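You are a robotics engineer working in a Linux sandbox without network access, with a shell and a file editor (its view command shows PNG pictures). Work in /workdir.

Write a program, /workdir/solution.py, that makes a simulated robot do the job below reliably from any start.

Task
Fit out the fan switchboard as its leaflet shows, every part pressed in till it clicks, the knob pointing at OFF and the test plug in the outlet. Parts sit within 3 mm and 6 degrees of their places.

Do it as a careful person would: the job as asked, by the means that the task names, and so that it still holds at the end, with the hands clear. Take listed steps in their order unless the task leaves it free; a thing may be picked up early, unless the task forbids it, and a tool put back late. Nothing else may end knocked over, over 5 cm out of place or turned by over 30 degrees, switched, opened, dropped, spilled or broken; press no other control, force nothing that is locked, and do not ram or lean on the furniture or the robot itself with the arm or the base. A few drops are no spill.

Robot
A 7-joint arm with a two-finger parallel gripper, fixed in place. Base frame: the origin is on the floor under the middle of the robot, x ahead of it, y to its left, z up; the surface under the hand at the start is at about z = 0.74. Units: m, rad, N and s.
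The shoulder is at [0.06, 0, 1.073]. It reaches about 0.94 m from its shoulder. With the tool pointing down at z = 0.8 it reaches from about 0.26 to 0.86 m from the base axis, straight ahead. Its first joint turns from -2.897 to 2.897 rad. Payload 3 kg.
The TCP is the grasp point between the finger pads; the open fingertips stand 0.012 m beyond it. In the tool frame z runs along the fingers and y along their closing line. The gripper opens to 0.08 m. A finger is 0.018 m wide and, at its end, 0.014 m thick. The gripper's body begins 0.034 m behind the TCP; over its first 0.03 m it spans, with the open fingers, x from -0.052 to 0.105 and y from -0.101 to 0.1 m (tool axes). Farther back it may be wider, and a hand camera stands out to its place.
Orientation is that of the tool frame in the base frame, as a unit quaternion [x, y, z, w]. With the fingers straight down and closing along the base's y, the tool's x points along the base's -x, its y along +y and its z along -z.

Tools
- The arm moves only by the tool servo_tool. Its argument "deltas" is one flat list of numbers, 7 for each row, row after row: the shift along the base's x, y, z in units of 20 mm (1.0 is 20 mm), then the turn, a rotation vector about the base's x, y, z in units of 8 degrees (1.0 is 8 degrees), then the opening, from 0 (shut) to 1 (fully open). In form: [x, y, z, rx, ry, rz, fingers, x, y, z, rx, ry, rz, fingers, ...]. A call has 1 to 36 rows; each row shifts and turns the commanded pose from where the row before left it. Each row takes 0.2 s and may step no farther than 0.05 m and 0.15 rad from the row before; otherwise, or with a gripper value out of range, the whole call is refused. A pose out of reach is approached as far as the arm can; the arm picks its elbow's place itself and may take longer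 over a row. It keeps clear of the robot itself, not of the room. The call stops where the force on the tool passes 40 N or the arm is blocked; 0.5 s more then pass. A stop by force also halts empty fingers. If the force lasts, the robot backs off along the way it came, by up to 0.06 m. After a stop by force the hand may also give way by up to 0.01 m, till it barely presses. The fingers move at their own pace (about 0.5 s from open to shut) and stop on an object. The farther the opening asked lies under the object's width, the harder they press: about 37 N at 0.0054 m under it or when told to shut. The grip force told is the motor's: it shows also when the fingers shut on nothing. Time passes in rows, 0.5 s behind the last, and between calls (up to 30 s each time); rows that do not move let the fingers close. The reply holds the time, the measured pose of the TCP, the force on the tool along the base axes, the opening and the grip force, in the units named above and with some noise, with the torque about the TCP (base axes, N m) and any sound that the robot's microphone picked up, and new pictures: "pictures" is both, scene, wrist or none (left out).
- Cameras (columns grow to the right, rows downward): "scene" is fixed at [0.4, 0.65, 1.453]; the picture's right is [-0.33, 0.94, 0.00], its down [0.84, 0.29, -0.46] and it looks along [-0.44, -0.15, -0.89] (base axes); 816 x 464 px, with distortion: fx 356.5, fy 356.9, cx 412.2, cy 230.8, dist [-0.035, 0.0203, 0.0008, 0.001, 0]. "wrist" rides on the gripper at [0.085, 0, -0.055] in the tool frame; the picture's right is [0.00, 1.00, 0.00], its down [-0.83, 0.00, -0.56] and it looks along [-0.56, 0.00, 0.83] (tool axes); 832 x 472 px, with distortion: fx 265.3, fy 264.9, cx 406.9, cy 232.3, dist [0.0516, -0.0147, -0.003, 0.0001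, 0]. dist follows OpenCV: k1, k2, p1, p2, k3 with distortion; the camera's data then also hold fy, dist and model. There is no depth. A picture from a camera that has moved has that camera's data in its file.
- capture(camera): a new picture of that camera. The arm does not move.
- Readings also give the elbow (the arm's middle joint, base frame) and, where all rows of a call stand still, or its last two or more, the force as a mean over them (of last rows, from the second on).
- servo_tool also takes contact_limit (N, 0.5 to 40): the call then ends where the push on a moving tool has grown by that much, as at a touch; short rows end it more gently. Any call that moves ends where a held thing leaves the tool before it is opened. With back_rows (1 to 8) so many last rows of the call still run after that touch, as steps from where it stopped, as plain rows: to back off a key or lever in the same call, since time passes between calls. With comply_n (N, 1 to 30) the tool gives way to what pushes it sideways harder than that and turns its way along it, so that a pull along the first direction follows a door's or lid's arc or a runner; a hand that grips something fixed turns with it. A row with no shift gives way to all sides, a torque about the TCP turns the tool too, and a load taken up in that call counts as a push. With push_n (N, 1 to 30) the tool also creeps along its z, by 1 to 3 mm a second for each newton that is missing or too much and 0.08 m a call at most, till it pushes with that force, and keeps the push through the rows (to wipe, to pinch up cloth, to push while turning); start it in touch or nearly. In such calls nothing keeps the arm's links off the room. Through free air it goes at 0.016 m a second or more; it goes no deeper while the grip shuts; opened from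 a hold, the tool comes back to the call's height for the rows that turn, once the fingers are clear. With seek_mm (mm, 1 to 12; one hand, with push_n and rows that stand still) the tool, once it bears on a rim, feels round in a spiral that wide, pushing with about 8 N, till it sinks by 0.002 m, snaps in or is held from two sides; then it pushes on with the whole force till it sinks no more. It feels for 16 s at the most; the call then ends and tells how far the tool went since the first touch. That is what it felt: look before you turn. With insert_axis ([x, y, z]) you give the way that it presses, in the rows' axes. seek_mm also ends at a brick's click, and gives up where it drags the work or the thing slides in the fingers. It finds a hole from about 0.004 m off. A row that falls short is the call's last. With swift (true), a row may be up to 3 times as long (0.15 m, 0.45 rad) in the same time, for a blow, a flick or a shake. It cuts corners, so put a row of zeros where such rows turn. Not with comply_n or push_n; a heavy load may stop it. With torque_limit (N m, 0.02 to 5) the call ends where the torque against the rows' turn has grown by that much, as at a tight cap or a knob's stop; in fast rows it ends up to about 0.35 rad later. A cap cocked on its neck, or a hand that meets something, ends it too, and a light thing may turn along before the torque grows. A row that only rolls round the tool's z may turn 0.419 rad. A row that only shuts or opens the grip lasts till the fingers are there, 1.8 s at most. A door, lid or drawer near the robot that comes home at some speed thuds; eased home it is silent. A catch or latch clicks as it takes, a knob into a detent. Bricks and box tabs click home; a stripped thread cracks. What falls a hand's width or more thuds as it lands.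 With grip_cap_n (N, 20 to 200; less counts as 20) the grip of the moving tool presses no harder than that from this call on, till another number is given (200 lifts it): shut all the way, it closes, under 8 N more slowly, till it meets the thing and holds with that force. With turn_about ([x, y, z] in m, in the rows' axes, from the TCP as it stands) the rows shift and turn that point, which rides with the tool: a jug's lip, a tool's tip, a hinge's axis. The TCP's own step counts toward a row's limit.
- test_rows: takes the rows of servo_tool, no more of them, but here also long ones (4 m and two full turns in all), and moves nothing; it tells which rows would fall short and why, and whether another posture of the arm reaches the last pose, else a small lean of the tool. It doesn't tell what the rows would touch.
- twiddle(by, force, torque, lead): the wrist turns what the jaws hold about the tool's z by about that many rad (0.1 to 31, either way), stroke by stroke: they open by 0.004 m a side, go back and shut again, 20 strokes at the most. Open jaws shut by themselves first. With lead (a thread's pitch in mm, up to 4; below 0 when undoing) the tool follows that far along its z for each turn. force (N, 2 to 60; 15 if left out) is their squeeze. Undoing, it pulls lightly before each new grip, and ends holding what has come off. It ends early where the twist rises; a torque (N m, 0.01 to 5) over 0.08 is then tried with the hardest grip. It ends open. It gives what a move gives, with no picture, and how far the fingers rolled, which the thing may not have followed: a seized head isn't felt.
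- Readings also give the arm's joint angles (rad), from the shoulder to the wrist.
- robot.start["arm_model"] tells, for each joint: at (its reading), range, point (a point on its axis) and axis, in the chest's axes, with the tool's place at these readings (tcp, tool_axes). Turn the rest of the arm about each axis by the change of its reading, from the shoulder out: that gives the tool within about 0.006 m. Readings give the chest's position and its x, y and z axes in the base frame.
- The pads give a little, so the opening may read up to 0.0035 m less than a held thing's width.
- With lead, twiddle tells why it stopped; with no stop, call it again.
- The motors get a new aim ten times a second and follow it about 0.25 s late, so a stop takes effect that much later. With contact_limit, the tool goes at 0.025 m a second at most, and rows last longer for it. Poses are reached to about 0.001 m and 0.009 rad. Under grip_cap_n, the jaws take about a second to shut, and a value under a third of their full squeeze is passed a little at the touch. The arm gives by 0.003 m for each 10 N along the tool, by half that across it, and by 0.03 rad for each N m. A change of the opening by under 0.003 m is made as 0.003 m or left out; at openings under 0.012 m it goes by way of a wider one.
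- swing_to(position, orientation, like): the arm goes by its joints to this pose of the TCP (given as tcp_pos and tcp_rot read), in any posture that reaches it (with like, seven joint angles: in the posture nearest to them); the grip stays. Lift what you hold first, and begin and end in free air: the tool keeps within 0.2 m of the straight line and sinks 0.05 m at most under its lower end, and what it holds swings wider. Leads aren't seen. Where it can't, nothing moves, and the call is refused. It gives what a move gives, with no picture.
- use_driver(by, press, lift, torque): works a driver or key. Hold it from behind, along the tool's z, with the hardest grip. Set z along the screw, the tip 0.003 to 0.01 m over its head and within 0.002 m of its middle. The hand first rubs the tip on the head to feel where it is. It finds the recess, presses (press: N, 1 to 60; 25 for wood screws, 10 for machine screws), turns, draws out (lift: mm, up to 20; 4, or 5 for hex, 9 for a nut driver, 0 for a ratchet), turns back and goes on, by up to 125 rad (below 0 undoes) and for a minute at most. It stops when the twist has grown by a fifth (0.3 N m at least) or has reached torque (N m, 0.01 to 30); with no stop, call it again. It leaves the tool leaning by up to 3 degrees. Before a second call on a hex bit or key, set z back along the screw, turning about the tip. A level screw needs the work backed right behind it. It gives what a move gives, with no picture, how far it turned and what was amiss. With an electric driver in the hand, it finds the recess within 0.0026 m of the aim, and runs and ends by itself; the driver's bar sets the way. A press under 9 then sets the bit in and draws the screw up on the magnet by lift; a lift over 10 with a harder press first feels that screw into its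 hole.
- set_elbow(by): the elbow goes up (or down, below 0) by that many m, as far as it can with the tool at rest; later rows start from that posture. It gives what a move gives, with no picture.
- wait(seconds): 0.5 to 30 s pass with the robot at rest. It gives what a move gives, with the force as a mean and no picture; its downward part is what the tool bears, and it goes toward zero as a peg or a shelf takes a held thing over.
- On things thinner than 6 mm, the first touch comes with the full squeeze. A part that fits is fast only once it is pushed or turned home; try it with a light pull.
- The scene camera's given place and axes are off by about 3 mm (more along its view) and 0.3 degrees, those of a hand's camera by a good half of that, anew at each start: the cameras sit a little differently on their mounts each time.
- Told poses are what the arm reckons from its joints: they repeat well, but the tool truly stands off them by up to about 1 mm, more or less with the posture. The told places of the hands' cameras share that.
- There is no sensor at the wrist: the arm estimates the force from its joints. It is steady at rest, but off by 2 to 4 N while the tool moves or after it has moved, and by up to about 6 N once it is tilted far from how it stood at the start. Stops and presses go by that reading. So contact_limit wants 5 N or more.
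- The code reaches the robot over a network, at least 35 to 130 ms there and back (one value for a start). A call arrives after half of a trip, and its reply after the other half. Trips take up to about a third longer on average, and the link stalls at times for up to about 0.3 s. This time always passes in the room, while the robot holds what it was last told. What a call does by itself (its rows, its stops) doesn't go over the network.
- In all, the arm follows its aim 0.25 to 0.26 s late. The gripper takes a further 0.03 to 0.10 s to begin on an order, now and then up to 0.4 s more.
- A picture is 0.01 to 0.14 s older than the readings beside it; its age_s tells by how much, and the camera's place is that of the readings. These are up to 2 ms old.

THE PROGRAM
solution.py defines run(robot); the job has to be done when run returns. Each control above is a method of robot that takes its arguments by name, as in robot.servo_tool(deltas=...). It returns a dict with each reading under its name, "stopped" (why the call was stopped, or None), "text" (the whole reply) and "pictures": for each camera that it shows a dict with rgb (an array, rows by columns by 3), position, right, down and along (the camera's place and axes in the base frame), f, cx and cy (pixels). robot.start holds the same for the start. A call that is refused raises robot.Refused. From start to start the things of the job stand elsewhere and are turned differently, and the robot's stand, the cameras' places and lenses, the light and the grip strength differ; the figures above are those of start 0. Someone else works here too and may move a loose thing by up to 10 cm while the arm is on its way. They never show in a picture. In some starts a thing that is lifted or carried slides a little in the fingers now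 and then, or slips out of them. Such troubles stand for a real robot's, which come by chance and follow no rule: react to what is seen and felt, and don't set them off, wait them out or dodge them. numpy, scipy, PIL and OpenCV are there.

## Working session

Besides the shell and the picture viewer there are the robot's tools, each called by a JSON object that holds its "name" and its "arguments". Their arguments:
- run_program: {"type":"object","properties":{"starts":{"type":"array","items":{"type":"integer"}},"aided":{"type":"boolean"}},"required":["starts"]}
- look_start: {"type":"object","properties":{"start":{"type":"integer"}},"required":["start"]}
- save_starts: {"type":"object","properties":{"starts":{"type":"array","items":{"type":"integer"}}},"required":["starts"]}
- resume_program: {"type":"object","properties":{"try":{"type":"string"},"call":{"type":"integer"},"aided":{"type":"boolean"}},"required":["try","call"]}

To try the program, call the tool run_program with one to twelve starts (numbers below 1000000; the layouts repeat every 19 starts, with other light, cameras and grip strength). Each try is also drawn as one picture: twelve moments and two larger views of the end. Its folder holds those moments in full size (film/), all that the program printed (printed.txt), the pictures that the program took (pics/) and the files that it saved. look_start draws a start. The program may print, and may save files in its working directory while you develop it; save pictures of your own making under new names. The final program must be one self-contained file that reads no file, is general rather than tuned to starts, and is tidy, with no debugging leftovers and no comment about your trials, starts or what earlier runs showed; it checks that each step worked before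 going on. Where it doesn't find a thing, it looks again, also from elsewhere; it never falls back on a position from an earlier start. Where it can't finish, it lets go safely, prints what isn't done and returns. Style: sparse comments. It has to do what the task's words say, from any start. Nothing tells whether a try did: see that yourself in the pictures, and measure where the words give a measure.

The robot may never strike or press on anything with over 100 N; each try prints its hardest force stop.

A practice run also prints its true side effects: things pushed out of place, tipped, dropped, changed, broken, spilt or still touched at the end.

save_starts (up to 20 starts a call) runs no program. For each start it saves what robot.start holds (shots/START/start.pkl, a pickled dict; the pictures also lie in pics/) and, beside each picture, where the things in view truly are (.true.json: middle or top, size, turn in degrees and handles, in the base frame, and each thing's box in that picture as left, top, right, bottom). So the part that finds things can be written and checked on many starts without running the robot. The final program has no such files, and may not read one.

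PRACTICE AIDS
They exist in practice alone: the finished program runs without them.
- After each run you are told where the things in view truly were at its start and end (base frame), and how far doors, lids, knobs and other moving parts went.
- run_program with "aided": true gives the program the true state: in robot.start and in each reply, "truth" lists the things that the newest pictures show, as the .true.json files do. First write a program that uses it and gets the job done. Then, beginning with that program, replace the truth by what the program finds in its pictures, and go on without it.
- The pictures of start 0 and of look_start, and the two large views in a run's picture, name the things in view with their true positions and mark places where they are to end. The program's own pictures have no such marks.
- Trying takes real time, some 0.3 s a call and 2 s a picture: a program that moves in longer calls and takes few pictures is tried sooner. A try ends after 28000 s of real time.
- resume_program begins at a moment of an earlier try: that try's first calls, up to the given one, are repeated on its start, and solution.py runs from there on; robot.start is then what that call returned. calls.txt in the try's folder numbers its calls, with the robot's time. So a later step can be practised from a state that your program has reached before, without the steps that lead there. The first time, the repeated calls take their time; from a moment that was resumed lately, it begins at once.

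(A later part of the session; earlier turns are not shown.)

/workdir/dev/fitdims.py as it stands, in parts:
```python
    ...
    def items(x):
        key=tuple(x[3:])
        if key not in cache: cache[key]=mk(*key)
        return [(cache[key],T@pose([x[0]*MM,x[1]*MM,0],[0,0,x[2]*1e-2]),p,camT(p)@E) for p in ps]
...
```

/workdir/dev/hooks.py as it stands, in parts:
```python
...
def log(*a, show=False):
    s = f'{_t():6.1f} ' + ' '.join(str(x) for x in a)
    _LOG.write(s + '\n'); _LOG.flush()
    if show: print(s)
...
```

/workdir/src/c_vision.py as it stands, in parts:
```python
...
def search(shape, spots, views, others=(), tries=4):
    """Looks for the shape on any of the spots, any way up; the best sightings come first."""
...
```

{"name": "run_program", "arguments": {"starts": [61,62,63,64,65,66,67,68,69,70,71,72]}}

```text
start 61: the program ran to its end; ended at 866 s after 372 calls; force stops 0; side effects: none; picture: runs/042_start61/film.png
truly, at the start (base frame, m): black fuse module middle [0.107, 0.603, 0.758], turned -138.0 degrees; red lamp module middle [0.425, 0.408, 0.755], turned 178.0 degrees; white switch module middle [0.053, 0.448, 0.756], turned -124.0 degrees; grey regulator module middle [0.353, 0.285, 0.759], turned 123.0 degrees; white switch module middle [0.038, 0.556, 0.756], turned 102.0 degrees; white outlet module middle [0.123, 0.39, 0.754], turned 85.0 degrees; cover frame middle [0.302, 0.657, 0.745], turned -43.0 degrees; speed knob middle [0.075, 0.52, 0.749], turned -45.0 degrees; orange test plug middle [0.458, 0.531, 0.761], turned -75.0 degrees; yellow scrap tray middle [-0.028, 0.658, 0.752], turned -45.0 degrees; white grille middle [-0.159, 0.774, 0.822], turned -45.0 degrees; red spinner nut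 middle [-0.159, 0.774, 0.815], turned -45.0 degrees
truly, at the end (base frame, m): black fuse module middle [0.192, 0.537, 0.78], turned -45.0 degrees; red lamp module middle [0.208, 0.521, 0.777], turned 135.0 degrees; white switch module middle [0.272, 0.457, 0.778], turned -45.0 degrees; grey regulator module middle [0.247, 0.481, 0.782], turned -45.0 degrees; white switch module middle [0.224, 0.505, 0.778], turned 135.0 degrees; white outlet module middle [0.295, 0.433, 0.777], turned -45.0 degrees; cover frame middle [0.247, 0.481, 0.785], turned -45.0 degrees; speed knob middle [0.247, 0.481, 0.8], turned -44.0 degrees; orange test plug middle [0.296, 0.434, 0.796], turned -45.0 degrees; red t-shirt middle [0.509, 0.215, 0.757], its own corners (two of the hem, then the upper outer ends) [[0.619, 0.241, 0.757], [0.474, 0.302, 0.753], [0.348, 0.128, 0.761], [0.444, 0.095, 0.784]], the middle of its top edge [0.504, 0.154, 0.741], 36% lying open; switchboard leaflet middle [0.46, 0.763, 0.873], turned -41.0 degrees; yellow scrap tray middle [-0.028, 0.658, 0.752], turned -45.0 degrees
 236.9 TROUBLE the regulator has left the fingers
 448.6 TROUBLE the arm was stopped on its way
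 588.6 UNTWIST [-0.452, -0.368, 1.888, 2.777, -0.033, 0.297, 1.733]
 607.8 TROUBLE the arm was stopped on its way
 821.9 UNTWIST [2.852, 0.593, -1.269, 2.737, -0.12, 0.403, 1.967]
All parts have clicked home.
 866.1 end {'calls': 372, 'views': 81}

start 62: the program ran to its end; ended at 437 s after 191 calls; force stops 1, the hardest at 40 N; side effects: none; picture: runs/042_start62/film.png
truly, at the start (base frame, m): black fuse module middle [0.53, 0.095, 0.758], turned -22.0 degrees; red lamp module middle [0.529, 0.325, 0.755], turned -2.0 degrees; white switch module middle [0.495, 0.177, 0.756], turned 127.0 degrees; grey regulator module middle [0.628, -0.012, 0.759], turned 82.0 degrees; white switch module middle [0.481, 0.351, 0.756], turned 158.0 degrees; white outlet module middle [0.726, 0.373, 0.754], turned -47.0 degrees; cover frame middle [0.764, 0.183, 0.745], turned -88.0 degrees; speed knob middle [0.481, 0.258, 0.749], turned 68.0 degrees; orange test plug middle [0.786, 0.013, 0.762], turned 165.0 degrees; yellow scrap tray middle [0.545, 0.485, 0.752], turned -90.0 degrees; white grille middle [0.535, 0.66, 0.822], turned -90.0 degrees
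truly, at the end (base frame, m): black fuse module middle [0.615, 0.244, 0.78], turned 90.0 degrees; red lamp module middle [0.615, 0.221, 0.778], turned 90.0 degrees; white switch module middle [0.615, 0.131, 0.778], turned 90.0 degrees; grey regulator module middle [0.615, 0.165, 0.782], turned -90.0 degrees; white switch module middle [0.615, 0.199, 0.778], turned 90.0 degrees; white outlet module middle [0.615, 0.097, 0.777], turned -90.0 degrees; cover frame middle [0.615, 0.165, 0.785], turned 90.0 degrees; speed knob middle [0.615, 0.165, 0.8], turned -90.0 degrees; orange test plug middle [0.616, 0.098, 0.796], turned -90.0 degrees; switchboard leaflet middle [0.943, 0.159, 0.873], turned -93.0 degrees; red t-shirt middle [0.612, -0.208, 0.757], its own corners (two of the hem, then the upper outer ends) [[0.708, -0.267, 0.757], [0.649, -0.122, 0.753], [0.437, -0.155, 0.761], [0.481, -0.247, 0.784]], the middle of its top edge [0.565, -0.248, 0.741], 36% lying open; yellow scrap tray middle [0.545, 0.485, 0.752], turned -90.0 degrees
 174.5 TROUBLE the regulator is not where it was
All parts have clicked home.
 437.1 end {'calls': 191, 'views': 46}

start 63: the program ran to its end; ended at 438 s after 204 calls; force stops 0; side effects: none; picture: runs/042_start63/film.png
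truly, at the start (base frame, m): black fuse module middle [0.163, 0.317, 0.758], turned 137.0 degrees; red lamp module middle [0.485, 0.499, 0.755], turned 81.0 degrees; white switch module middle [0.228, 0.297, 0.756], turned -5.0 degrees; grey regulator module middle [0.282, 0.25, 0.759], turned -175.0 degrees; white switch module middle [0.142, 0.404, 0.756], turned 57.0 degrees; white outlet module middle [0.042, 0.5, 0.754], turned 125.0 degrees; cover frame middle [0.347, 0.597, 0.745], turned -34.0 degrees; speed knob middle [0.19, 0.673, 0.749], turned -73.0 degrees; orange test plug middle [0.396, 0.376, 0.761], turned 143.0 degrees; red t-shirt middle [0.509, 0.215, 0.757], its own corners (two of the hem, then the upper outer ends) [[0.619, 0.241, 0.757], [0.474, 0.302, 0.753], [0.348, 0.128, 0.761], [0.444, 0.095, 0.784]], the middle of its top edge [0.504, 0.154, 0.741], 36% lying open
truly, at the end (base frame, m): black fuse module middle [0.192, 0.537, 0.78], turned 135.0 degrees; red lamp module middle [0.208, 0.521, 0.778], turned 135.0 degrees; white switch module middle [0.271, 0.457, 0.778], turned -46.0 degrees; grey regulator module middle [0.247, 0.481, 0.782], turned -45.0 degrees; white switch module middle [0.224, 0.505, 0.778], turned 135.0 degrees; white outlet module middle [0.295, 0.433, 0.777], turned -45.0 degrees; cover frame middle [0.247, 0.481, 0.785], turned -45.0 degrees; speed knob middle [0.247, 0.481, 0.8], turned -45.0 degrees; orange test plug middle [0.296, 0.434, 0.796], turned -45.0 degrees; red t-shirt middle [0.509, 0.215, 0.757], its own corners (two of the hem, then the upper outer ends) [[0.619, 0.241, 0.757], [0.474, 0.302, 0.753], [0.348, 0.128, 0.761], [0.444, 0.095, 0.784]], the middle of its top edge [0.504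, 0.154, 0.741], 36% lying open; switchboard leaflet middle [0.48, 0.75, 0.873], turned -46.0 degrees; yellow scrap tray middle [-0.028, 0.658, 0.752], turned -45.0 degrees
 149.3 TROUBLE the second switch is not where it was
 304.7 TROUBLE the arm was stopped on its way
All parts have clicked home.
 437.5 end {'calls': 204, 'views': 52}

start 64: the program ran to its end; ended at 409 s after 176 calls; force stops 0; side effects: none; picture: runs/042_start64/film.png
truly, at the start (base frame, m): black fuse module middle [0.479, 0.341, 0.758], turned -164.0 degrees; red lamp module middle [0.275, 0.381, 0.755], turned 43.0 degrees; white switch module middle [0.344, 0.353, 0.756], turned -53.0 degrees; grey regulator module middle [0.439, 0.23, 0.759], turned -103.0 degrees; white switch module middle [0.389, 0.289, 0.756], turned -25.0 degrees; white outlet module middle [0.198, 0.477, 0.754], turned -118.0 degrees; cover frame middle [0.412, 0.654, 0.745], turned -50.0 degrees; speed knob middle [0.278, 0.629, 0.749], turned -135.0 degrees; orange test plug middle [0.589, 0.513, 0.763], turned 104.0 degrees; yellow scrap tray middle [0.113, 0.658, 0.752], turned -45.0 degrees; white grille middle [-0.018, 0.774, 0.822], turned -45.0 degrees; red spinner nut middle [-0.018, 0.774, 0.815], turned -45.0 degrees
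truly, at the end (base frame, m): black fuse module middle [0.333, 0.537, 0.78], turned -45.0 degrees; red lamp module middle [0.349, 0.521, 0.778], turned 135.0 degrees; white switch module middle [0.365, 0.505, 0.778], turned -45.0 degrees; grey regulator module middle [0.389, 0.481, 0.782], turned -45.0 degrees; white switch module middle [0.413, 0.457, 0.778], turned -45.0 degrees; white outlet module middle [0.437, 0.433, 0.777], turned -45.0 degrees; cover frame middle [0.389, 0.481, 0.785], turned 135.0 degrees; speed knob middle [0.389, 0.481, 0.8], turned -44.0 degrees; orange test plug middle [0.437, 0.434, 0.796], turned -45.0 degrees; switchboard leaflet middle [0.603, 0.733, 0.873], turned -41.0 degrees; red t-shirt middle [0.651, 0.215, 0.757], its own corners (two of the hem, then the upper outer ends) [[0.76, 0.241, 0.757], [0.616, 0.302, 0.753], [0.489, 0.128, 0.761], [0.585, 0.095, 0.784]], the middle of its top edge [0.646, 0.154, 0.741], 36% lying open; yellow scrap tray middle [0.113, 0.658, 0.752], turned -45.0 degrees
All parts have clicked home.
 409.0 end {'calls': 176, 'views': 41}

start 65: the program ran to its end; ended at 321 s after 156 calls; force stops 1, the hardest at 40 N; side effects: none; picture: runs/042_start65/film.png
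truly, at the start (base frame, m): black fuse module middle [0.426, 0.271, 0.758], turned 26.0 degrees; red lamp module middle [0.419, 0.122, 0.755], turned 81.0 degrees; white switch module middle [0.394, 0.191, 0.756], turned 128.0 degrees; grey regulator module middle [0.598, 0.051, 0.759], turned -114.0 degrees; white switch module middle [0.393, 0.434, 0.756], turned -61.0 degrees; white outlet module middle [0.446, 0.361, 0.754], turned 112.0 degrees; cover frame middle [0.712, 0.307, 0.745], turned -97.0 degrees; speed knob middle [0.529, 0.41, 0.749], turned 84.0 degrees; orange test plug middle [0.724, 0.1, 0.763], turned 59.0 degrees; red t-shirt middle [0.562, -0.158, 0.757], its own corners (two of the hem, then the upper outer ends) [[0.658, -0.217, 0.757], [0.599, -0.072, 0.753], [0.387, -0.105, 0.761], [0.431, -0.197, 0.784]], the middle of its top edge [0.515, -0.198, 0.741], 36% lying open
truly, at the end (base frame, m): black fuse module middle [0.565, 0.293, 0.78], turned 90.0 degrees; red lamp module middle [0.565, 0.271, 0.778], turned 90.0 degrees; white switch module middle [0.565, 0.181, 0.778], turned 90.0 degrees; grey regulator module middle [0.565, 0.215, 0.782], turned -91.0 degrees; white switch module middle [0.565, 0.249, 0.779], turned -90.0 degrees; white outlet module middle [0.565, 0.147, 0.777], turned -90.0 degrees; cover frame middle [0.565, 0.215, 0.785], turned 90.0 degrees; speed knob middle [0.565, 0.215, 0.8], turned -90.0 degrees; orange test plug middle [0.566, 0.147, 0.796], turned -90.0 degrees; red t-shirt middle [0.562, -0.158, 0.757], its own corners (two of the hem, then the upper outer ends) [[0.658, -0.217, 0.757], [0.599, -0.072, 0.753], [0.387, -0.105, 0.761], [0.431, -0.197, 0.784]], the middle of its top edge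 [0.515, -0.198, 0.741], 36% lying open; switchboard leaflet middle [0.911, 0.223, 0.873], turned -87.0 degrees; yellow scrap tray middle [0.495, 0.535, 0.752], turned -90.0 degrees
All parts have clicked home.
 321.1 end {'calls': 156, 'views': 37}

start 66: the program ran to its end; ended at 525 s after 240 calls; force stops 1, the hardest at 40 N; side effects: none; picture: runs/042_start66/film.png
truly, at the start (base frame, m): black fuse module middle [0.215, 0.359, 0.758], turned 98.0 degrees; red lamp module middle [0.19, 0.439, 0.755], turned -136.0 degrees; white switch module middle [0.27, 0.404, 0.756], turned 28.0 degrees; grey regulator module middle [0.339, 0.299, 0.759], turned 156.0 degrees; white switch module middle [0.057, 0.495, 0.756], turned 14.0 degrees; white outlet module middle [0.209, 0.625, 0.754], turned -145.0 degrees; cover frame middle [0.381, 0.599, 0.745], turned -49.0 degrees; speed knob middle [0.156, 0.49, 0.749], turned -174.0 degrees; orange test plug middle [0.491, 0.376, 0.761], turned -108.0 degrees; yellow scrap tray middle [0.043, 0.658, 0.752], turned -45.0 degrees; white grille middle [-0.088, 0.774, 0.822], turned -45.0 degrees; red spinner nut middle [-0.088, 0.774, 0.815], turned -45.0 degrees
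truly, at the end (base frame, m): black fuse module middle [0.263, 0.537, 0.78], turned 135.0 degrees; red lamp module middle [0.279, 0.521, 0.778], turned -45.0 degrees; white switch module middle [0.295, 0.505, 0.778], turned 135.0 degrees; grey regulator module middle [0.318, 0.481, 0.782], turned -46.0 degrees; white switch module middle [0.342, 0.457, 0.778], turned -45.0 degrees; white outlet module middle [0.366, 0.433, 0.777], turned -45.0 degrees; cover frame middle [0.318, 0.481, 0.785], turned -45.0 degrees; speed knob middle [0.318, 0.481, 0.8], turned -44.0 degrees; orange test plug middle [0.367, 0.434, 0.796], turned -45.0 degrees; switchboard leaflet middle [0.508, 0.736, 0.873], turned -46.0 degrees; red t-shirt middle [0.58, 0.215, 0.757], its own corners (two of the hem, then the upper outer ends) [[0.689, 0.241, 0.757], [0.545, 0.302, 0.753], [0.418, 0.128, 0.761], [0.515, 0.095, 0.784]], the middle of its top edge [0.575, 0.154, 0.741], 36% lying open; yellow scrap tray middle [0.043, 0.658, 0.752], turned -45.0 degrees
 209.0 TROUBLE the arm was stopped on its way
 379.3 TROUBLE the cover frame has left the fingers
All parts have clicked home.
 524.5 end {'calls': 240, 'views': 58}

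start 67: the program ran to its end; ended at 538 s after 232 calls; force stops 1, the hardest at 40 N; side effects: none; picture: runs/042_start67/film.png
truly, at the start (base frame, m): black fuse module middle [0.032, 0.71, 0.758], turned -3.0 degrees; red lamp module middle [0.449, 0.396, 0.755], turned -114.0 degrees; white switch module middle [0.379, 0.441, 0.756], turned -84.0 degrees; grey regulator module middle [0.414, 0.624, 0.759], turned -169.0 degrees; white switch module middle [0.352, 0.393, 0.756], turned -103.0 degrees; white outlet module middle [0.26, 0.433, 0.754], turned -179.0 degrees; cover frame middle [0.194, 0.698, 0.745], turned -4.0 degrees; speed knob middle [0.023, 0.506, 0.749], turned -148.0 degrees; orange test plug middle [0.357, 0.74, 0.762], turned -167.0 degrees
truly, at the end (base frame, m): black fuse module middle [0.156, 0.565, 0.78], turned 0.0 degrees; red lamp module middle [0.179, 0.565, 0.778], turned 0.0 degrees; white switch module middle [0.269, 0.565, 0.778], turned 0.0 degrees; grey regulator module middle [0.235, 0.565, 0.781], turned 0.0 degrees; white switch module middle [0.201, 0.565, 0.778], turned 0.0 degrees; white outlet module middle [0.302, 0.565, 0.777], turned -1.0 degrees; cover frame middle [0.235, 0.565, 0.785], turned 180.0 degrees; speed knob middle [0.235, 0.565, 0.8], turned 0.0 degrees; orange test plug middle [0.302, 0.566, 0.796], turned -1.0 degrees; red t-shirt middle [0.608, 0.562, 0.757], its own corners (two of the hem, then the upper outer ends) [[0.666, 0.658, 0.757], [0.521, 0.599, 0.753], [0.555, 0.387, 0.761], [0.646, 0.431, 0.784]], the middle of its top edge [0.648, 0.516, 0.741], 36% lying open; switchboard leaflet middle [0.188, 0.918, 0.873], turned -4.0 degrees; yellow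 scrap tray middle [-0.085, 0.495, 0.752], turned 0.0 degrees
 152.7 TROUBLE the arm was stopped on its way
 227.4 TROUBLE the arm was stopped on its way
All parts have clicked home.
 537.9 end {'calls': 232, 'views': 57}

start 68: the program ran to its end; ended at 330 s after 164 calls; force stops 0; side effects: none; picture: runs/042_start68/film.png
truly, at the start (base frame, m): black fuse module middle [0.557, -0.013, 0.759], turned 176.0 degrees; red lamp module middle [0.308, 0.052, 0.755], turned -164.0 degrees; white switch module middle [0.374, -0.017, 0.756], turned -96.0 degrees; grey regulator module middle [0.33, 0.174, 0.759], turned -44.0 degrees; white switch module middle [0.34, 0.281, 0.756], turned -33.0 degrees; white outlet module middle [0.342, 0.355, 0.754], turned -178.0 degrees; cover frame middle [0.617, 0.242, 0.745], turned -96.0 degrees; speed knob middle [0.464, 0.344, 0.749], turned 72.0 degrees; orange test plug middle [0.65, 0.062, 0.761], turned -146.0 degrees; yellow scrap tray middle [0.395, 0.485, 0.752], turned -90.0 degrees; white grille middle [0.385, 0.66, 0.822], turned -90.0 degrees; red spinner nut middle [0.385, 0.66, 0.815], turned -90.0 degrees; cracked impeller middle [0.57, 0.493, 0.756], turned -90.0 degrees
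truly, at the end (base frame, m): black fuse module middle [0.465, 0.244, 0.78], turned -90.0 degrees; red lamp module middle [0.465, 0.221, 0.778], turned -90.0 degrees; white switch module middle [0.465, 0.131, 0.778], turned -90.0 degrees; grey regulator module middle [0.465, 0.165, 0.782], turned -90.0 degrees; white switch module middle [0.465, 0.199, 0.778], turned -90.0 degrees; white outlet module middle [0.465, 0.097, 0.777], turned -90.0 degrees; cover frame middle [0.465, 0.165, 0.785], turned -90.0 degrees; speed knob middle [0.465, 0.165, 0.8], turned -91.0 degrees; orange test plug middle [0.466, 0.098, 0.796], turned -90.0 degrees; red t-shirt middle [0.462, -0.208, 0.757], its own corners (two of the hem, then the upper outer ends) [[0.558, -0.267, 0.757], [0.499, -0.122, 0.753], [0.287, -0.155, 0.761], [0.331, -0.247, 0.784]], the middle of its top edge [0.415, -0.248, 0.741], 36% lying open; switchboard leaflet middle [0.816, 0.219, 0.873], turned -87.0 degrees; yellow scrap tray middle [0.395, 0.485, 0.752], turned -90.0 degrees
All parts have clicked home.
 329.9 end {'calls': 164, 'views': 38}

start 69: the program ran to its end; ended at 363 s after 175 calls; force stops 0; side effects: none; picture: runs/042_start69/film.png
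truly, at the start (base frame, m): black fuse module middle [0.37, 0.417, 0.758], turned -38.0 degrees; red lamp module middle [0.153, 0.482, 0.755], turned -16.0 degrees; white switch module middle [0.252, 0.381, 0.756], turned 97.0 degrees; grey regulator module middle [0.075, 0.519, 0.759], turned 165.0 degrees; white switch module middle [0.203, 0.419, 0.756], turned -68.0 degrees; white outlet module middle [-0.001, 0.591, 0.754], turned -116.0 degrees; cover frame middle [0.312, 0.715, 0.745], turned 121.0 degrees; speed knob middle [0.084, 0.678, 0.749], turned -141.0 degrees; orange test plug middle [0.439, 0.482, 0.761], turned -118.0 degrees; yellow scrap tray middle [-0.028, 0.728, 0.752], turned -45.0 degrees; cracked impeller middle [0.09, 0.857, 0.756], turned -45.0 degrees
truly, at the end (base frame, m): black fuse module middle [0.192, 0.607, 0.78], turned -45.0 degrees; red lamp module middle [0.208, 0.591, 0.777], turned -45.0 degrees; white switch module middle [0.272, 0.528, 0.778], turned 135.0 degrees; grey regulator module middle [0.248, 0.551, 0.782], turned -46.0 degrees; white switch module middle [0.224, 0.575, 0.778], turned -45.0 degrees; white outlet module middle [0.295, 0.504, 0.777], turned -45.0 degrees; cover frame middle [0.248, 0.551, 0.785], turned 135.0 degrees; speed knob middle [0.248, 0.551, 0.8], turned -45.0 degrees; orange test plug middle [0.296, 0.504, 0.796], turned -45.0 degrees; red t-shirt middle [0.509, 0.285, 0.757], its own corners (two of the hem, then the upper outer ends) [[0.619, 0.312, 0.757], [0.474, 0.373, 0.753], [0.348, 0.199, 0.761], [0.444, 0.166, 0.784]], the middle of its top edge [0.504, 0.224, 0.741], 36% lying open; switchboard leaflet middle [0.492, 0.813, 0.873], turned -42.0 degrees; yellow scrap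 tray middle [-0.028, 0.728, 0.752], turned -45.0 degrees
 112.9 TROUBLE the first switch is not where it was
All parts have clicked home.
 363.0 end {'calls': 175, 'views': 44}

start 70: the program ran to its end; ended at 378 s after 193 calls; force stops 0; side effects: none; picture: runs/042_start70/film.png
truly, at the start (base frame, m): black fuse module middle [0.227, 0.343, 0.758], turned -21.0 degrees; red lamp module middle [0.156, 0.348, 0.755], turned 126.0 degrees; white switch module middle [0.111, 0.453, 0.756], turned 167.0 degrees; grey regulator module middle [0.329, 0.318, 0.759], turned -106.0 degrees; white switch module middle [0.031, 0.502, 0.756], turned -43.0 degrees; white outlet module middle [0.181, 0.75, 0.754], turned -153.0 degrees; cover frame middle [0.346, 0.591, 0.745], turned 122.0 degrees; speed knob middle [0.116, 0.706, 0.749], turned -119.0 degrees; orange test plug middle [0.458, 0.436, 0.762], turned -137.0 degrees; yellow scrap tray middle [-0.028, 0.658, 0.752], turned -45.0 degrees; white grille middle [-0.159, 0.774, 0.822], turned -45.0 degrees; red spinner nut middle [-0.159, 0.774, 0.815], turned -45.0 degrees
truly, at the end (base frame, m): black fuse module middle [0.192, 0.537, 0.78], turned -45.0 degrees; red lamp module middle [0.208, 0.521, 0.778], turned 135.0 degrees; white switch module middle [0.224, 0.505, 0.778], turned 135.0 degrees; grey regulator module middle [0.247, 0.481, 0.782], turned -45.0 degrees; white switch module middle [0.271, 0.457, 0.778], turned -45.0 degrees; white outlet module middle [0.295, 0.433, 0.777], turned -45.0 degrees; cover frame middle [0.247, 0.481, 0.785], turned -45.0 degrees; speed knob middle [0.247, 0.481, 0.8], turned -45.0 degrees; orange test plug middle [0.296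, 0.434, 0.796], turned -45.0 degrees; red t-shirt middle [0.509, 0.215, 0.757], its own corners (two of the hem, then the upper outer ends) [[0.619, 0.241, 0.757], [0.474, 0.302, 0.753], [0.348, 0.128, 0.761], [0.444, 0.095, 0.784]], the middle of its top edge [0.504, 0.154, 0.741], 36% lying open; switchboard leaflet middle [0.477, 0.745, 0.873], turned -49.0 degrees; yellow scrap tray middle [-0.028, 0.658, 0.752], turned -45.0 degrees
All parts have clicked home.
 377.5 end {'calls': 193, 'views': 41}

start 71: the program ran to its end; ended at 444 s after 213 calls; force stops 4, the hardest at 40 N; side effects: none; picture: runs/042_start71/film.png
truly, at the start (base frame, m): black fuse module middle [0.057, 0.459, 0.758], turned -97.0 degrees; red lamp module middle [0.174, 0.355, 0.755], turned 45.0 degrees; white switch module middle [0.158, 0.427, 0.756], turned 158.0 degrees; grey regulator module middle [0.382, 0.414, 0.759], turned 77.0 degrees; white switch module middle [0.244, 0.344, 0.756], turned 41.0 degrees; white outlet module middle [-0.007, 0.511, 0.754], turned 137.0 degrees; cover frame middle [0.289, 0.692, 0.745], turned -52.0 degrees; speed knob middle [0.102, 0.725, 0.749], turned -5.0 degrees; orange test plug middle [0.433, 0.559, 0.761], turned 50.0 degrees; red t-shirt middle [0.474, 0.25, 0.757], its own corners (two of the hem, then the upper outer ends) [[0.583, 0.277, 0.757], [0.439, 0.338, 0.753], [0.312, 0.164, 0.761], [0.408, 0.13, 0.784]], the middle of its top edge [0.469, 0.189, 0.741], 36% lying open; switchboard leaflet middle [0.465, 0.771, 0.873], turned -46.0 degrees
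truly, at the end (base frame, m): black fuse module middle [0.157, 0.572, 0.781], turned -45.0 degrees; red lamp module middle [0.173, 0.556, 0.778], turned 135.0 degrees; white switch module middle [0.236, 0.492, 0.779], turned -45.0 degrees; grey regulator module middle [0.212, 0.516, 0.781], turned -45.0 degrees; white switch module middle [0.188, 0.54, 0.779], turned 135.0 degrees; white outlet module middle [0.26, 0.468, 0.777], turned -45.0 degrees; cover frame middle [0.212, 0.516, 0.785], turned -45.0 degrees; speed knob middle [0.212, 0.516, 0.8], turned -45.0 degrees; orange test plug middle [0.261, 0.469, 0.796], turned -45.0 degrees; red t-shirt middle [0.474, 0.25, 0.757], its own corners (two of the hem, then the upper outer ends) [[0.583, 0.277, 0.757], [0.439, 0.338, 0.753], [0.312, 0.164, 0.761], [0.408, 0.13, 0.784]], the middle of its top edge [0.469, 0.189, 0.741], 36% lying open; switchboard leaflet middle [0.465, 0.771, 0.873], turned -46.0 degrees; yellow scrap tray middle [-0.063, 0.693, 0.752], turned -45.0 degrees
 156.6 TROUBLE the second switch has left the fingers
All parts have clicked home.
 443.9 end {'calls': 213, 'views': 47}

start 72: the program ran to its end; ended at 369 s after 176 calls; force stops 0; side effects: none; picture: runs/042_start72/film.png
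truly, at the start (base frame, m): black fuse module middle [0.39, 0.001, 0.758], turned 35.0 degrees; red lamp module middle [0.556, -0.055, 0.755], turned -65.0 degrees; white switch module middle [0.353, 0.172, 0.756], turned 117.0 degrees; grey regulator module middle [0.489, -0.088, 0.759], turned -6.0 degrees; white switch module middle [0.637, 0.34, 0.756], turned -36.0 degrees; white outlet module middle [0.374, 0.287, 0.754], turned 9.0 degrees; cover frame middle [0.674, 0.171, 0.745], turned -92.0 degrees; speed knob middle [0.59, 0.278, 0.749], turned -176.0 degrees; orange test plug middle [0.621, -0.046, 0.763], turned 94.0 degrees; yellow scrap tray middle [0.445, 0.435, 0.752], turned -90.0 degrees; white grille middle [0.435, 0.61, 0.822], turned -90.0 degrees; red spinner nut middle [0.435, 0.61, 0.815], turned -90.0 degrees; cracked impeller middle [0.62, 0.443, 0.756], turned -90.0 degrees
truly, at the end (base frame, m): black fuse module middle [0.515, 0.194, 0.78], turned 90.0 degrees; red lamp module middle [0.515, 0.171, 0.778], turned -90.0 degrees; white switch module middle [0.515, 0.081, 0.778], turned 90.0 degrees; grey regulator module middle [0.515, 0.115, 0.782], turned -90.0 degrees; white switch module middle [0.515, 0.149, 0.778], turned -90.0 degrees; white outlet module middle [0.515, 0.048, 0.777], turned -90.0 degrees; cover frame middle [0.515, 0.115, 0.785], turned -90.0 degrees; speed knob middle [0.515, 0.115, 0.8], turned -92.0 degrees; orange test plug middle [0.516, 0.048, 0.796], turned -90.0 degrees; red t-shirt middle [0.512, -0.258, 0.757], its own corners (two of the hem, then the upper outer ends) [[0.608, -0.317, 0.757], [0.549, -0.172, 0.753], [0.337, -0.205, 0.761], [0.381, -0.297, 0.784]], the middle of its top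 edge [0.465, -0.298, 0.741], 36% lying open; switchboard leaflet middle [0.863, 0.121, 0.873], turned -86.0 degrees; yellow scrap tray middle [0.445, 0.435, 0.752], turned -90.0 degrees
 292.1 TROUBLE the test plug is not where it was
All parts have clicked home.
 368.9 end {'calls': 176, 'views': 44}
```

```bash
cd /workdir && cat > dev/stops.py <<'E'
import glob,re,sys
for R in sorted(g for a in sys.argv[1:] for g in glob.glob(f'/workdir/runs/{a}_start*')):
    cur=step=None; out=[]; n={}
    for l in open(R+'/log.txt'):
        t=l[:6].strip(); l=l[6:]
        m=re.match(r' advance (.*) \(',l)
        if m: cur=m[1]
        m=re.match(r' (take|insert|set_down|press|free_hand|ease_frame_down|turn_to_off|survey|line_up)',l)
        if m: step=m[1]; n[cur,step]=n.get((cur,step),0)+1
        m=re.search(r'stopped in row \d+: (.{22})',l)
        if m and not m[1].startswith('it sank'):
            why=m[1]
            if why.startswith('the force on the tool '):
                why='contact' if 'changed by' in l else 'FORCE'+'(snap)'*('snap' in l)+'(seek)'*('seek' in l)
                if why=='contact' and step in('set_down','press','line_up','ease_frame_down'): continue
            elif 'held thing' in why: why='slip'
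            out.append(f'{t} {cur}/{step} {why}')
        if 'heard: pop' in l: out.append(f'{t} POP')
    odd=[f'{c}:{s}x{k}' for (c,s),k in n.items() if s in('press','ease_frame_down','turn_to_off') and not (c=='cover frame' and s=='press' and k==1) or s=='line_up' and k>1]
    print(R[-7:],'; '.join(out),'||',' '.join(odd))
E
python3 dev/stops.py 041 042
```

```text
start49 337.9 cover frame/press FORCE(snap); 380.8 test plug/insert slip || cover frame:ease_frame_downx1
start50  || knob:turn_to_offx1
start51 317.0 test plug/take slip; 441.0 test plug/insert slip || cover frame:ease_frame_downx1
start52 75.3 fuse/insert slip || 
start53  || 
start54 172.0 lamp/line_up FORCE(snap)(seek); 237.2 second switch/line_up FORCE(snap)(seek); 269.8 regulator/line_up FORCE || first switch:pressx1 regulator:pressx1 cover frame:ease_frame_downx1
start55 109.3 fuse/line_up FORCE(snap)(seek) || 
start56 110.4 lamp/line_up FORCE(snap)(seek) || 
start57 308.6 cover frame/press FORCE(snap); 411.4 test plug/take slip || 
start58  || cover frame:ease_frame_downx1
start59 174.9 lamp/line_up FORCE(snap)(seek); 264.8 outlet/take contact; 318.6 outlet/take slip; 476.7 outlet/set_down slip; 590.1 outlet/take slip; 765.2 test plug/take slip || 
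start60  || 
start61 236.9 regulator/take slip; 448.6 test plug/set_down slip; 607.8 test plug/insert slip; 819.6 test plug/set_down the arm was blocked; t || lamp:pressx2 cover frame:ease_frame_downx1
start62 116.3 lamp/line_up FORCE || 
start63 304.7 cover frame/insert slip || 
start64  || 
start65 127.1 first switch/line_up FORCE(snap)(seek) || cover frame:ease_frame_downx1
start66 209.0 outlet/insert slip; 379.3 cover frame/take slip; 468.6 cover frame/press FORCE(snap) || cover frame:ease_frame_downx1
start67 152.7 second switch/insert slip; 227.4 second switch/set_down slip; 445.0 cover frame/press FORCE(snap) || 
start68  || 
start69  || 
start70  || lamp:pressx1 cover frame:ease_frame_downx1
start71 82.2 fuse/line_up FORCE(seek); 113.1 lamp/line_up FORCE; 144.1 first switch/line_up FORCE(snap); 156.6 second switch/take slip; 315.3 regulator/line_up FORCE || cover frame:ease_frame_downx1
start72  || 
```

```bash
cd /workdir && awk '$1>=800 && $1<=830' runs/042_start61/log.txt | cut -c1-250 | sed 's/  */ /g'; echo; awk '$1>=74 && $1<=92' runs/042_start71/log.txt | cut -c1-290 | sed 's/  */ /g';  awk '$1>=104 && $1<=118' runs/042_start71/log.txt | cut -c1-290 | sed 's/  */ /g'
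```

```text
 802.2 #342 n8 [ -77.5 -129.9 39.4 -151.1 -41.1 -62.8] miss [ 0.4 0.1 -0.3 0.2 0.1 -0.3] F [-0.4, -0.5, -0.1] op 50.6 q [-0.3 -0.8 0.9 -0.6] 
 803.1 #343 n2 {'pictures': 'wrist'} [ -77.8 -130. 39.3 -151.3 -41.2 -62.8] miss [-0.3 -0. -0.2 -0.1 -0.1 -0. ] F [-1.0, 0.0, 0.1] op 50.6 q [-0.3 -0.8 0.9 -0.6] 
 803.1 view 76
 803.1 track [ -39.1 -108.6 -16.4 -53.3 -92.1 89.4] moved [-0.6 -3. -1.7 -1.6 0.2 -0.2] e0.82 c0.94 m0.00
 806.3 #344 n4 {'contact_limit': 8} [ -75.8 -129.6 -4.2 -150.3 -39.9 -64.5] miss [ 0.4 0. 0.4 0.1 -0.2 0.2] F [0.4, -2.4, 1.0] op 50.6 q [-0.3 -0.8 0.9 -0.5] 
 807.8 #345 n1 [ -75.8 -129.7 -4. -150.2 -39.9 -64.6] miss [ 0.1 0.1 -0.2 0. 0.1 0. ] F [2.2, -1.1, 0.1] op 36.6 q [-0.3 -0.8 0.9 -0.5] 
 809.1 #346 n4 [ -75.7 -129.6 40.7 -150.2 -39.9 -64.6] miss [-0.2 0.1 0.2 -0. 0. 0. ] F [1.2, -0.5, -0.9] op 36.6 q [-0.3 -0.8 1. -0.5] 
 809.1 set_down test plug (call 346)
 815.6 #347 n28 [ 48.6 -127.7 30.8 -38.4 139.8 12.1] miss [ 0.5 -1.1 -0.1 -0.1 0.2 -0.3] F [0.7, -1.2, -0.6] op 36.6 q [-1.1 -0.2 0.3 2. ] 
 816.5 #348 n2 {'pictures': 'wrist'} [ 48.3 -127.9 30.8 -38.4 139.9 12. ] miss [ 0.3 -0. -0.2 0. 0.1 -0. ] F [0.7, -1.4, -0.7] op 36.6 q [-1.1 -0.2 0.3 2. ] 
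 816.5 view 77
 816.5 track [ 57.3 -122.9 -14.6 -9.2 4.8 -58.8] moved [ 0.1 4.2 -0.7 -0.6 -0.1 0.4] e0.77 c0.93 m0.00
 819.6 #349 n11 {'contact_limit': 6} [ 45.2 -128.4 8.3 -37. 139.5 12.2] miss [-5.6 -0. -5.9 -0.2 0.1 0. ] F [1.0, -2.4, 2.7] op 36.6 q [-1. -0.1 0.3 2.1] ['stopped in row 10: the arm was blocked; the commanded pose i']
 820.5 #350 n1 [ 45.2 -128.4 8.3 -37. 139.5 12.2] miss [ 0. -0. -0. -0. -0. 0.] F [1.1, -2.2, 1.3] op 44.4 q [-1. -0.1 0.3 2.1] 
 821.9 #351 n4 [ 45. -128.5 53.7 -37.2 139.4 12.2] miss [ 0.1 -0.1 -0.6 -0. -0. -0.1] F [0.1, -0.7, -1.5] op 44.4 q [-1.3 -0.1 0.4 2. ] 
 821.9 advance test plug (call 351)
 821.9 take test plug (call 351)
 821.9 UNTWIST [2.852, 0.593, -1.269, 2.737, -0.12, 0.403, 1.967]
 821.9 no reach [ 31.3 -83.9 271.9 144.9 -106.4 0.2]
 822.7 #353 n6 [ 43.2 -120.5 64.8 -36.3 139.4 14.4] miss [ 67.5 -75.8 64.4 12.2 3.2 -8.9] F [0.8, -1.1, 0.0] op 44.4 q [-1.3 -0.3 0.4 2.1] 
 826.3 now [1.105, -0.344, 0.105, 2.491, 0.04, 0.995, 0.094] None
 826.3 plan test plug grip [ 0. 0. -33. 0. 0. 0.] gap 53 rest None 0.1s

 75.9 #30 n9 [ -78.4 0.7 53.1 -179.9 -0.1 0.2] miss [ 0.3 -0.8 -0.1 -0.2 -0.1 -0.1] F [-0.8, 1.4, -0.6] op 44.1 q [ 0.2 -0.2 0.6 -0.8] 
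 75.9 line_up fuse (call 30)
 76.9 #31 n2 {'pictures': 'wrist'} [ -78.2 0.5 53.1 -179.8 0. 0.3] miss [ 0.2 0.2 -0. 0.1 -0. 0.1] F [-0.7, 0.9, -0.4] op 44.1 q [ 0.2 -0.2 0.6 -0.8] 
 76.9 view 10
 76.9 track [-79. 1.8 20.7 0.6 -1.5 -1.1] moved [-0.7 1.2 0.7 0.3 -1.7 -1.1] e0.73 c0.93 m0.00
 79.0 #32 n4 [-78. -0.1 35.5 179.4 2.2 -2.5] miss [-0.2 0.1 0.3 -0.2 0.1 -0.4] F [-1.2, 1.6, -1.1] op 44.1 q [ 0.2 -0.2 0.5 -0.9] 
 82.2 #33 n2 {'push_n': 26, 'seek_mm': 3, 'insert_axis': [0, 0, -1]} [-79.9 0.2 15.5 180. 0.5 -2.3] miss [-1.3 -0.5 20. 0.6 0.1 1.1] F [-1.3, 2.1, 0.5] op 44.1 q [ 0.2 -0.2 0.5 -0.8] ['the tool went since the first touch: [-0.0003, 0.0009, -0.01', 'stopped in row 2: the for
 83.0 #34 n1 [-79.9 0.2 15.5 180. 0.5 -2.3] miss [-0.1 0. -2.5 0. 0. 0. ] F [-1.6, 0.1, 4.8] op 44.1 q [ 0.2 -0.2 0.5 -0.8] 
 83.8 #35 n1 [-79.9 0.2 15.5 180. 0.5 -2.3] miss [-0.1 0. -2.5 0. 0. 0. ] F [-2.2, -2.9, 11.5] op 44.1 q [ 0.2 -0.2 0.5 -0.8] 
 84.6 #36 n1 [ -79.9 0.2 15.5 -180. -0.3 2.1] miss [-0.1 0. -2.5 0. 0.1 0.1] F [-2.4, -4.8, 16.0] op 44.1 q [ 0.2 -0.2 0.5 -0.8] 
 85.3 #37 n1 [ -79.9 0.2 15.5 -180. -0.3 2.1] miss [-0.1 0. -2.5 0. -0. -0. ] F [-2.9, -7.5, 22.5] op 44.1 q [ 0.2 -0.2 0.5 -0.8] ['heard: snap']
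 86.1 #38 n1 [ -79.9 0.2 15.5 -180. -0.3 2.1] miss [ 0.2 -0. 7.5 0. -0. -0. ] F [-1.9, -1.0, 7.1] op 44.1 q [ 0.2 -0.2 0.5 -0.8] 
 87.8 #39 n1 [ -79.8 0.1 15.5 -180. -0.3 2.1] miss [ 0.1 0.1 -0. 0. -0. -0. ] F [-0.8, 1.7, -0.1] op 49.3 q [ 0.2 -0.2 0.5 -0.8] 
 89.2 #40 n4 [-79.7 0.1 57.3 179.6 0.4 -2.4] miss [ 0.1 -0.1 3.2 -0.4 -0.2 -0. ] F [-0.9, 0.4, -0.8] op 49.3 q [ 0.2 -0.2 0.6 -0.9] 
 89.2 inspect fuse (call 40)
 90.1 #41 n2 {'pictures': 'wrist'} [-79.9 0.2 57.2 179.6 0.4 -2.4] miss [-0.2 -0.1 0.1 -0. -0. -0. ] F [-0.8, 0.3, -0.8] op 49.3 q [ 0.2 -0.2 0.6 -0.9] 
 90.1 view 11
 90.1 track [-79.8 0.9 -16.7 -0.3 0.2 -0.2] moved [-1. 0.9 1.3 -0.3 0.2 -0.2] e0.61 c0.95 m0.00
 90.1 seen fuse click [-1. 0.9 1.3 -0.3 0.2 -0.2]
 90.1 advance lamp (call 41)
 90.1 take lamp (call 41)
 90.1 plan lamp grip [ 0. 0. -33. -0. -0. -180.] gap 58 rest None 0.1s
 105.5 #48 n16 [-56.8 0.6 53.5 179.9 -0.8 -0.1] miss [-0.6 -0.5 -0.5 0.2 -0.1 0.5] F [-0.6, 0.1, 0.6] op 44.1 q [ 0.2 -0.1 0.6 -0.9] 
 105.5 line_up lamp (call 48)
 106.4 #49 n2 {'pictures': 'wrist'} [-56.6 0.4 53.4 179.8 -1. -0. ] miss [ 0.1 0.1 0.1 -0.1 0. 0.1] F [-0.6, 0.2, 0.8] op 44.1 q [ 0.2 -0.1 0.6 -0.9] 
 106.4 view 13
 106.4 track [-58.4 1.4 20.9 -0.2 -0.2 -0.7] moved [-1.8 1.1 0.5 -0. -0.2 -0. ] e0.76 c0.95 m0.00
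 108.3 #50 n4 [ -55. -0.5 36.1 -179.8 -0.5 0.6] miss [-0.1 0.3 -0.2 0.2 -0.2 -0.4] F [-1.1, 0.9, -0.5] op 44.1 q [ 0.2 -0.2 0.5 -0.9] 
 112.3 #51 n2 {'push_n': 26, 'seek_mm': 3, 'insert_axis': [0, 0, -1]} [ -55.9 0.1 15.1 -180. -0.4 0.2] miss [-0.7 -0.5 21. -0.1 0.3 0.1] F [-0.2, 1.1, -0.2] op 44.1 q [ 0.2 -0.2 0.5 -0.9] ['the tool went since the first touch: [0.0001, 0.0006, -0.011', 'heard: snap', 'sto
 113.1 #52 n1 [ -55.5 -0.3 15.2 -179.8 -0.4 0.1] miss [ 0.4 0.4 -0.1 0.1 0.1 0. ] F [0.0, 1.7, 0.0] op 53.2 q [ 0.2 -0.2 0.5 -0.9] ['stopped in row 1: the force on the tool passed its limit at ']
 114.5 #53 n4 [ -55.5 -0.5 60.3 -179.7 -0.4 0.1] miss [-0.1 0.2 -0.1 0.1 -0. 0. ] F [-1.2, 0.4, -0.8] op 49.3 q [ 0.2 -0.2 0.6 -0.9] 
 114.5 inspect lamp (call 53)
 115.5 #54 n2 {'pictures': 'wrist'} [ -55.7 -0.5 60. -179.7 -0.4 0.1] miss [-0.1 0. 0.3 0. -0. -0. ] F [-1.3, 0.5, -1.1] op 49.3 q [ 0.2 -0.2 0.6 -0.9] 
 115.5 view 14
 115.5 track [-56.6 1.1 -16.4 -0.1 -0.1 0.2] moved [-0.3 1.1 1.6 -0.1 -0.1 0.2] e0.73 c0.85 m0.00
 115.5 seen lamp click [-0.3 1.1 1.6 -0.1 -0.1 0.2]
 115.5 advance first switch (call 54)
 115.5 take first switch (call 54)
 115.5 plan first switch grip [ 0. 0. -33. -0. -0. -180.] gap 58 rest None 0.1s
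```

```bash
cd /workdir && ls && wc -l src/*.py && cat dev/build.py && diff -rq src dev/src_039
```

```text
data
dev
pics
runs
shots
solution.py
src
start0
v
   66 src/a_base.py
  197 src/b_shapes.py
  474 src/c_vision.py
  155 src/d_arm.py
  119 src/e_parts.py
  153 src/f_bench.py
  121 src/g_plan.py
  452 src/h_job.py
 1737 total
import glob,sys
s=''.join(open(f).read() for f in sorted(glob.glob('/workdir/src/[a-z]_*.py')))
mode=sys.argv[1] if len(sys.argv)>1 else 'hooks'
if mode!='final':
    s+='\n\nOPT=dict('+','.join(sys.argv[2:])+')\n'+open(f'/workdir/dev/{mode}.py').read()
open('/workdir/solution.py','w').write(s)
```

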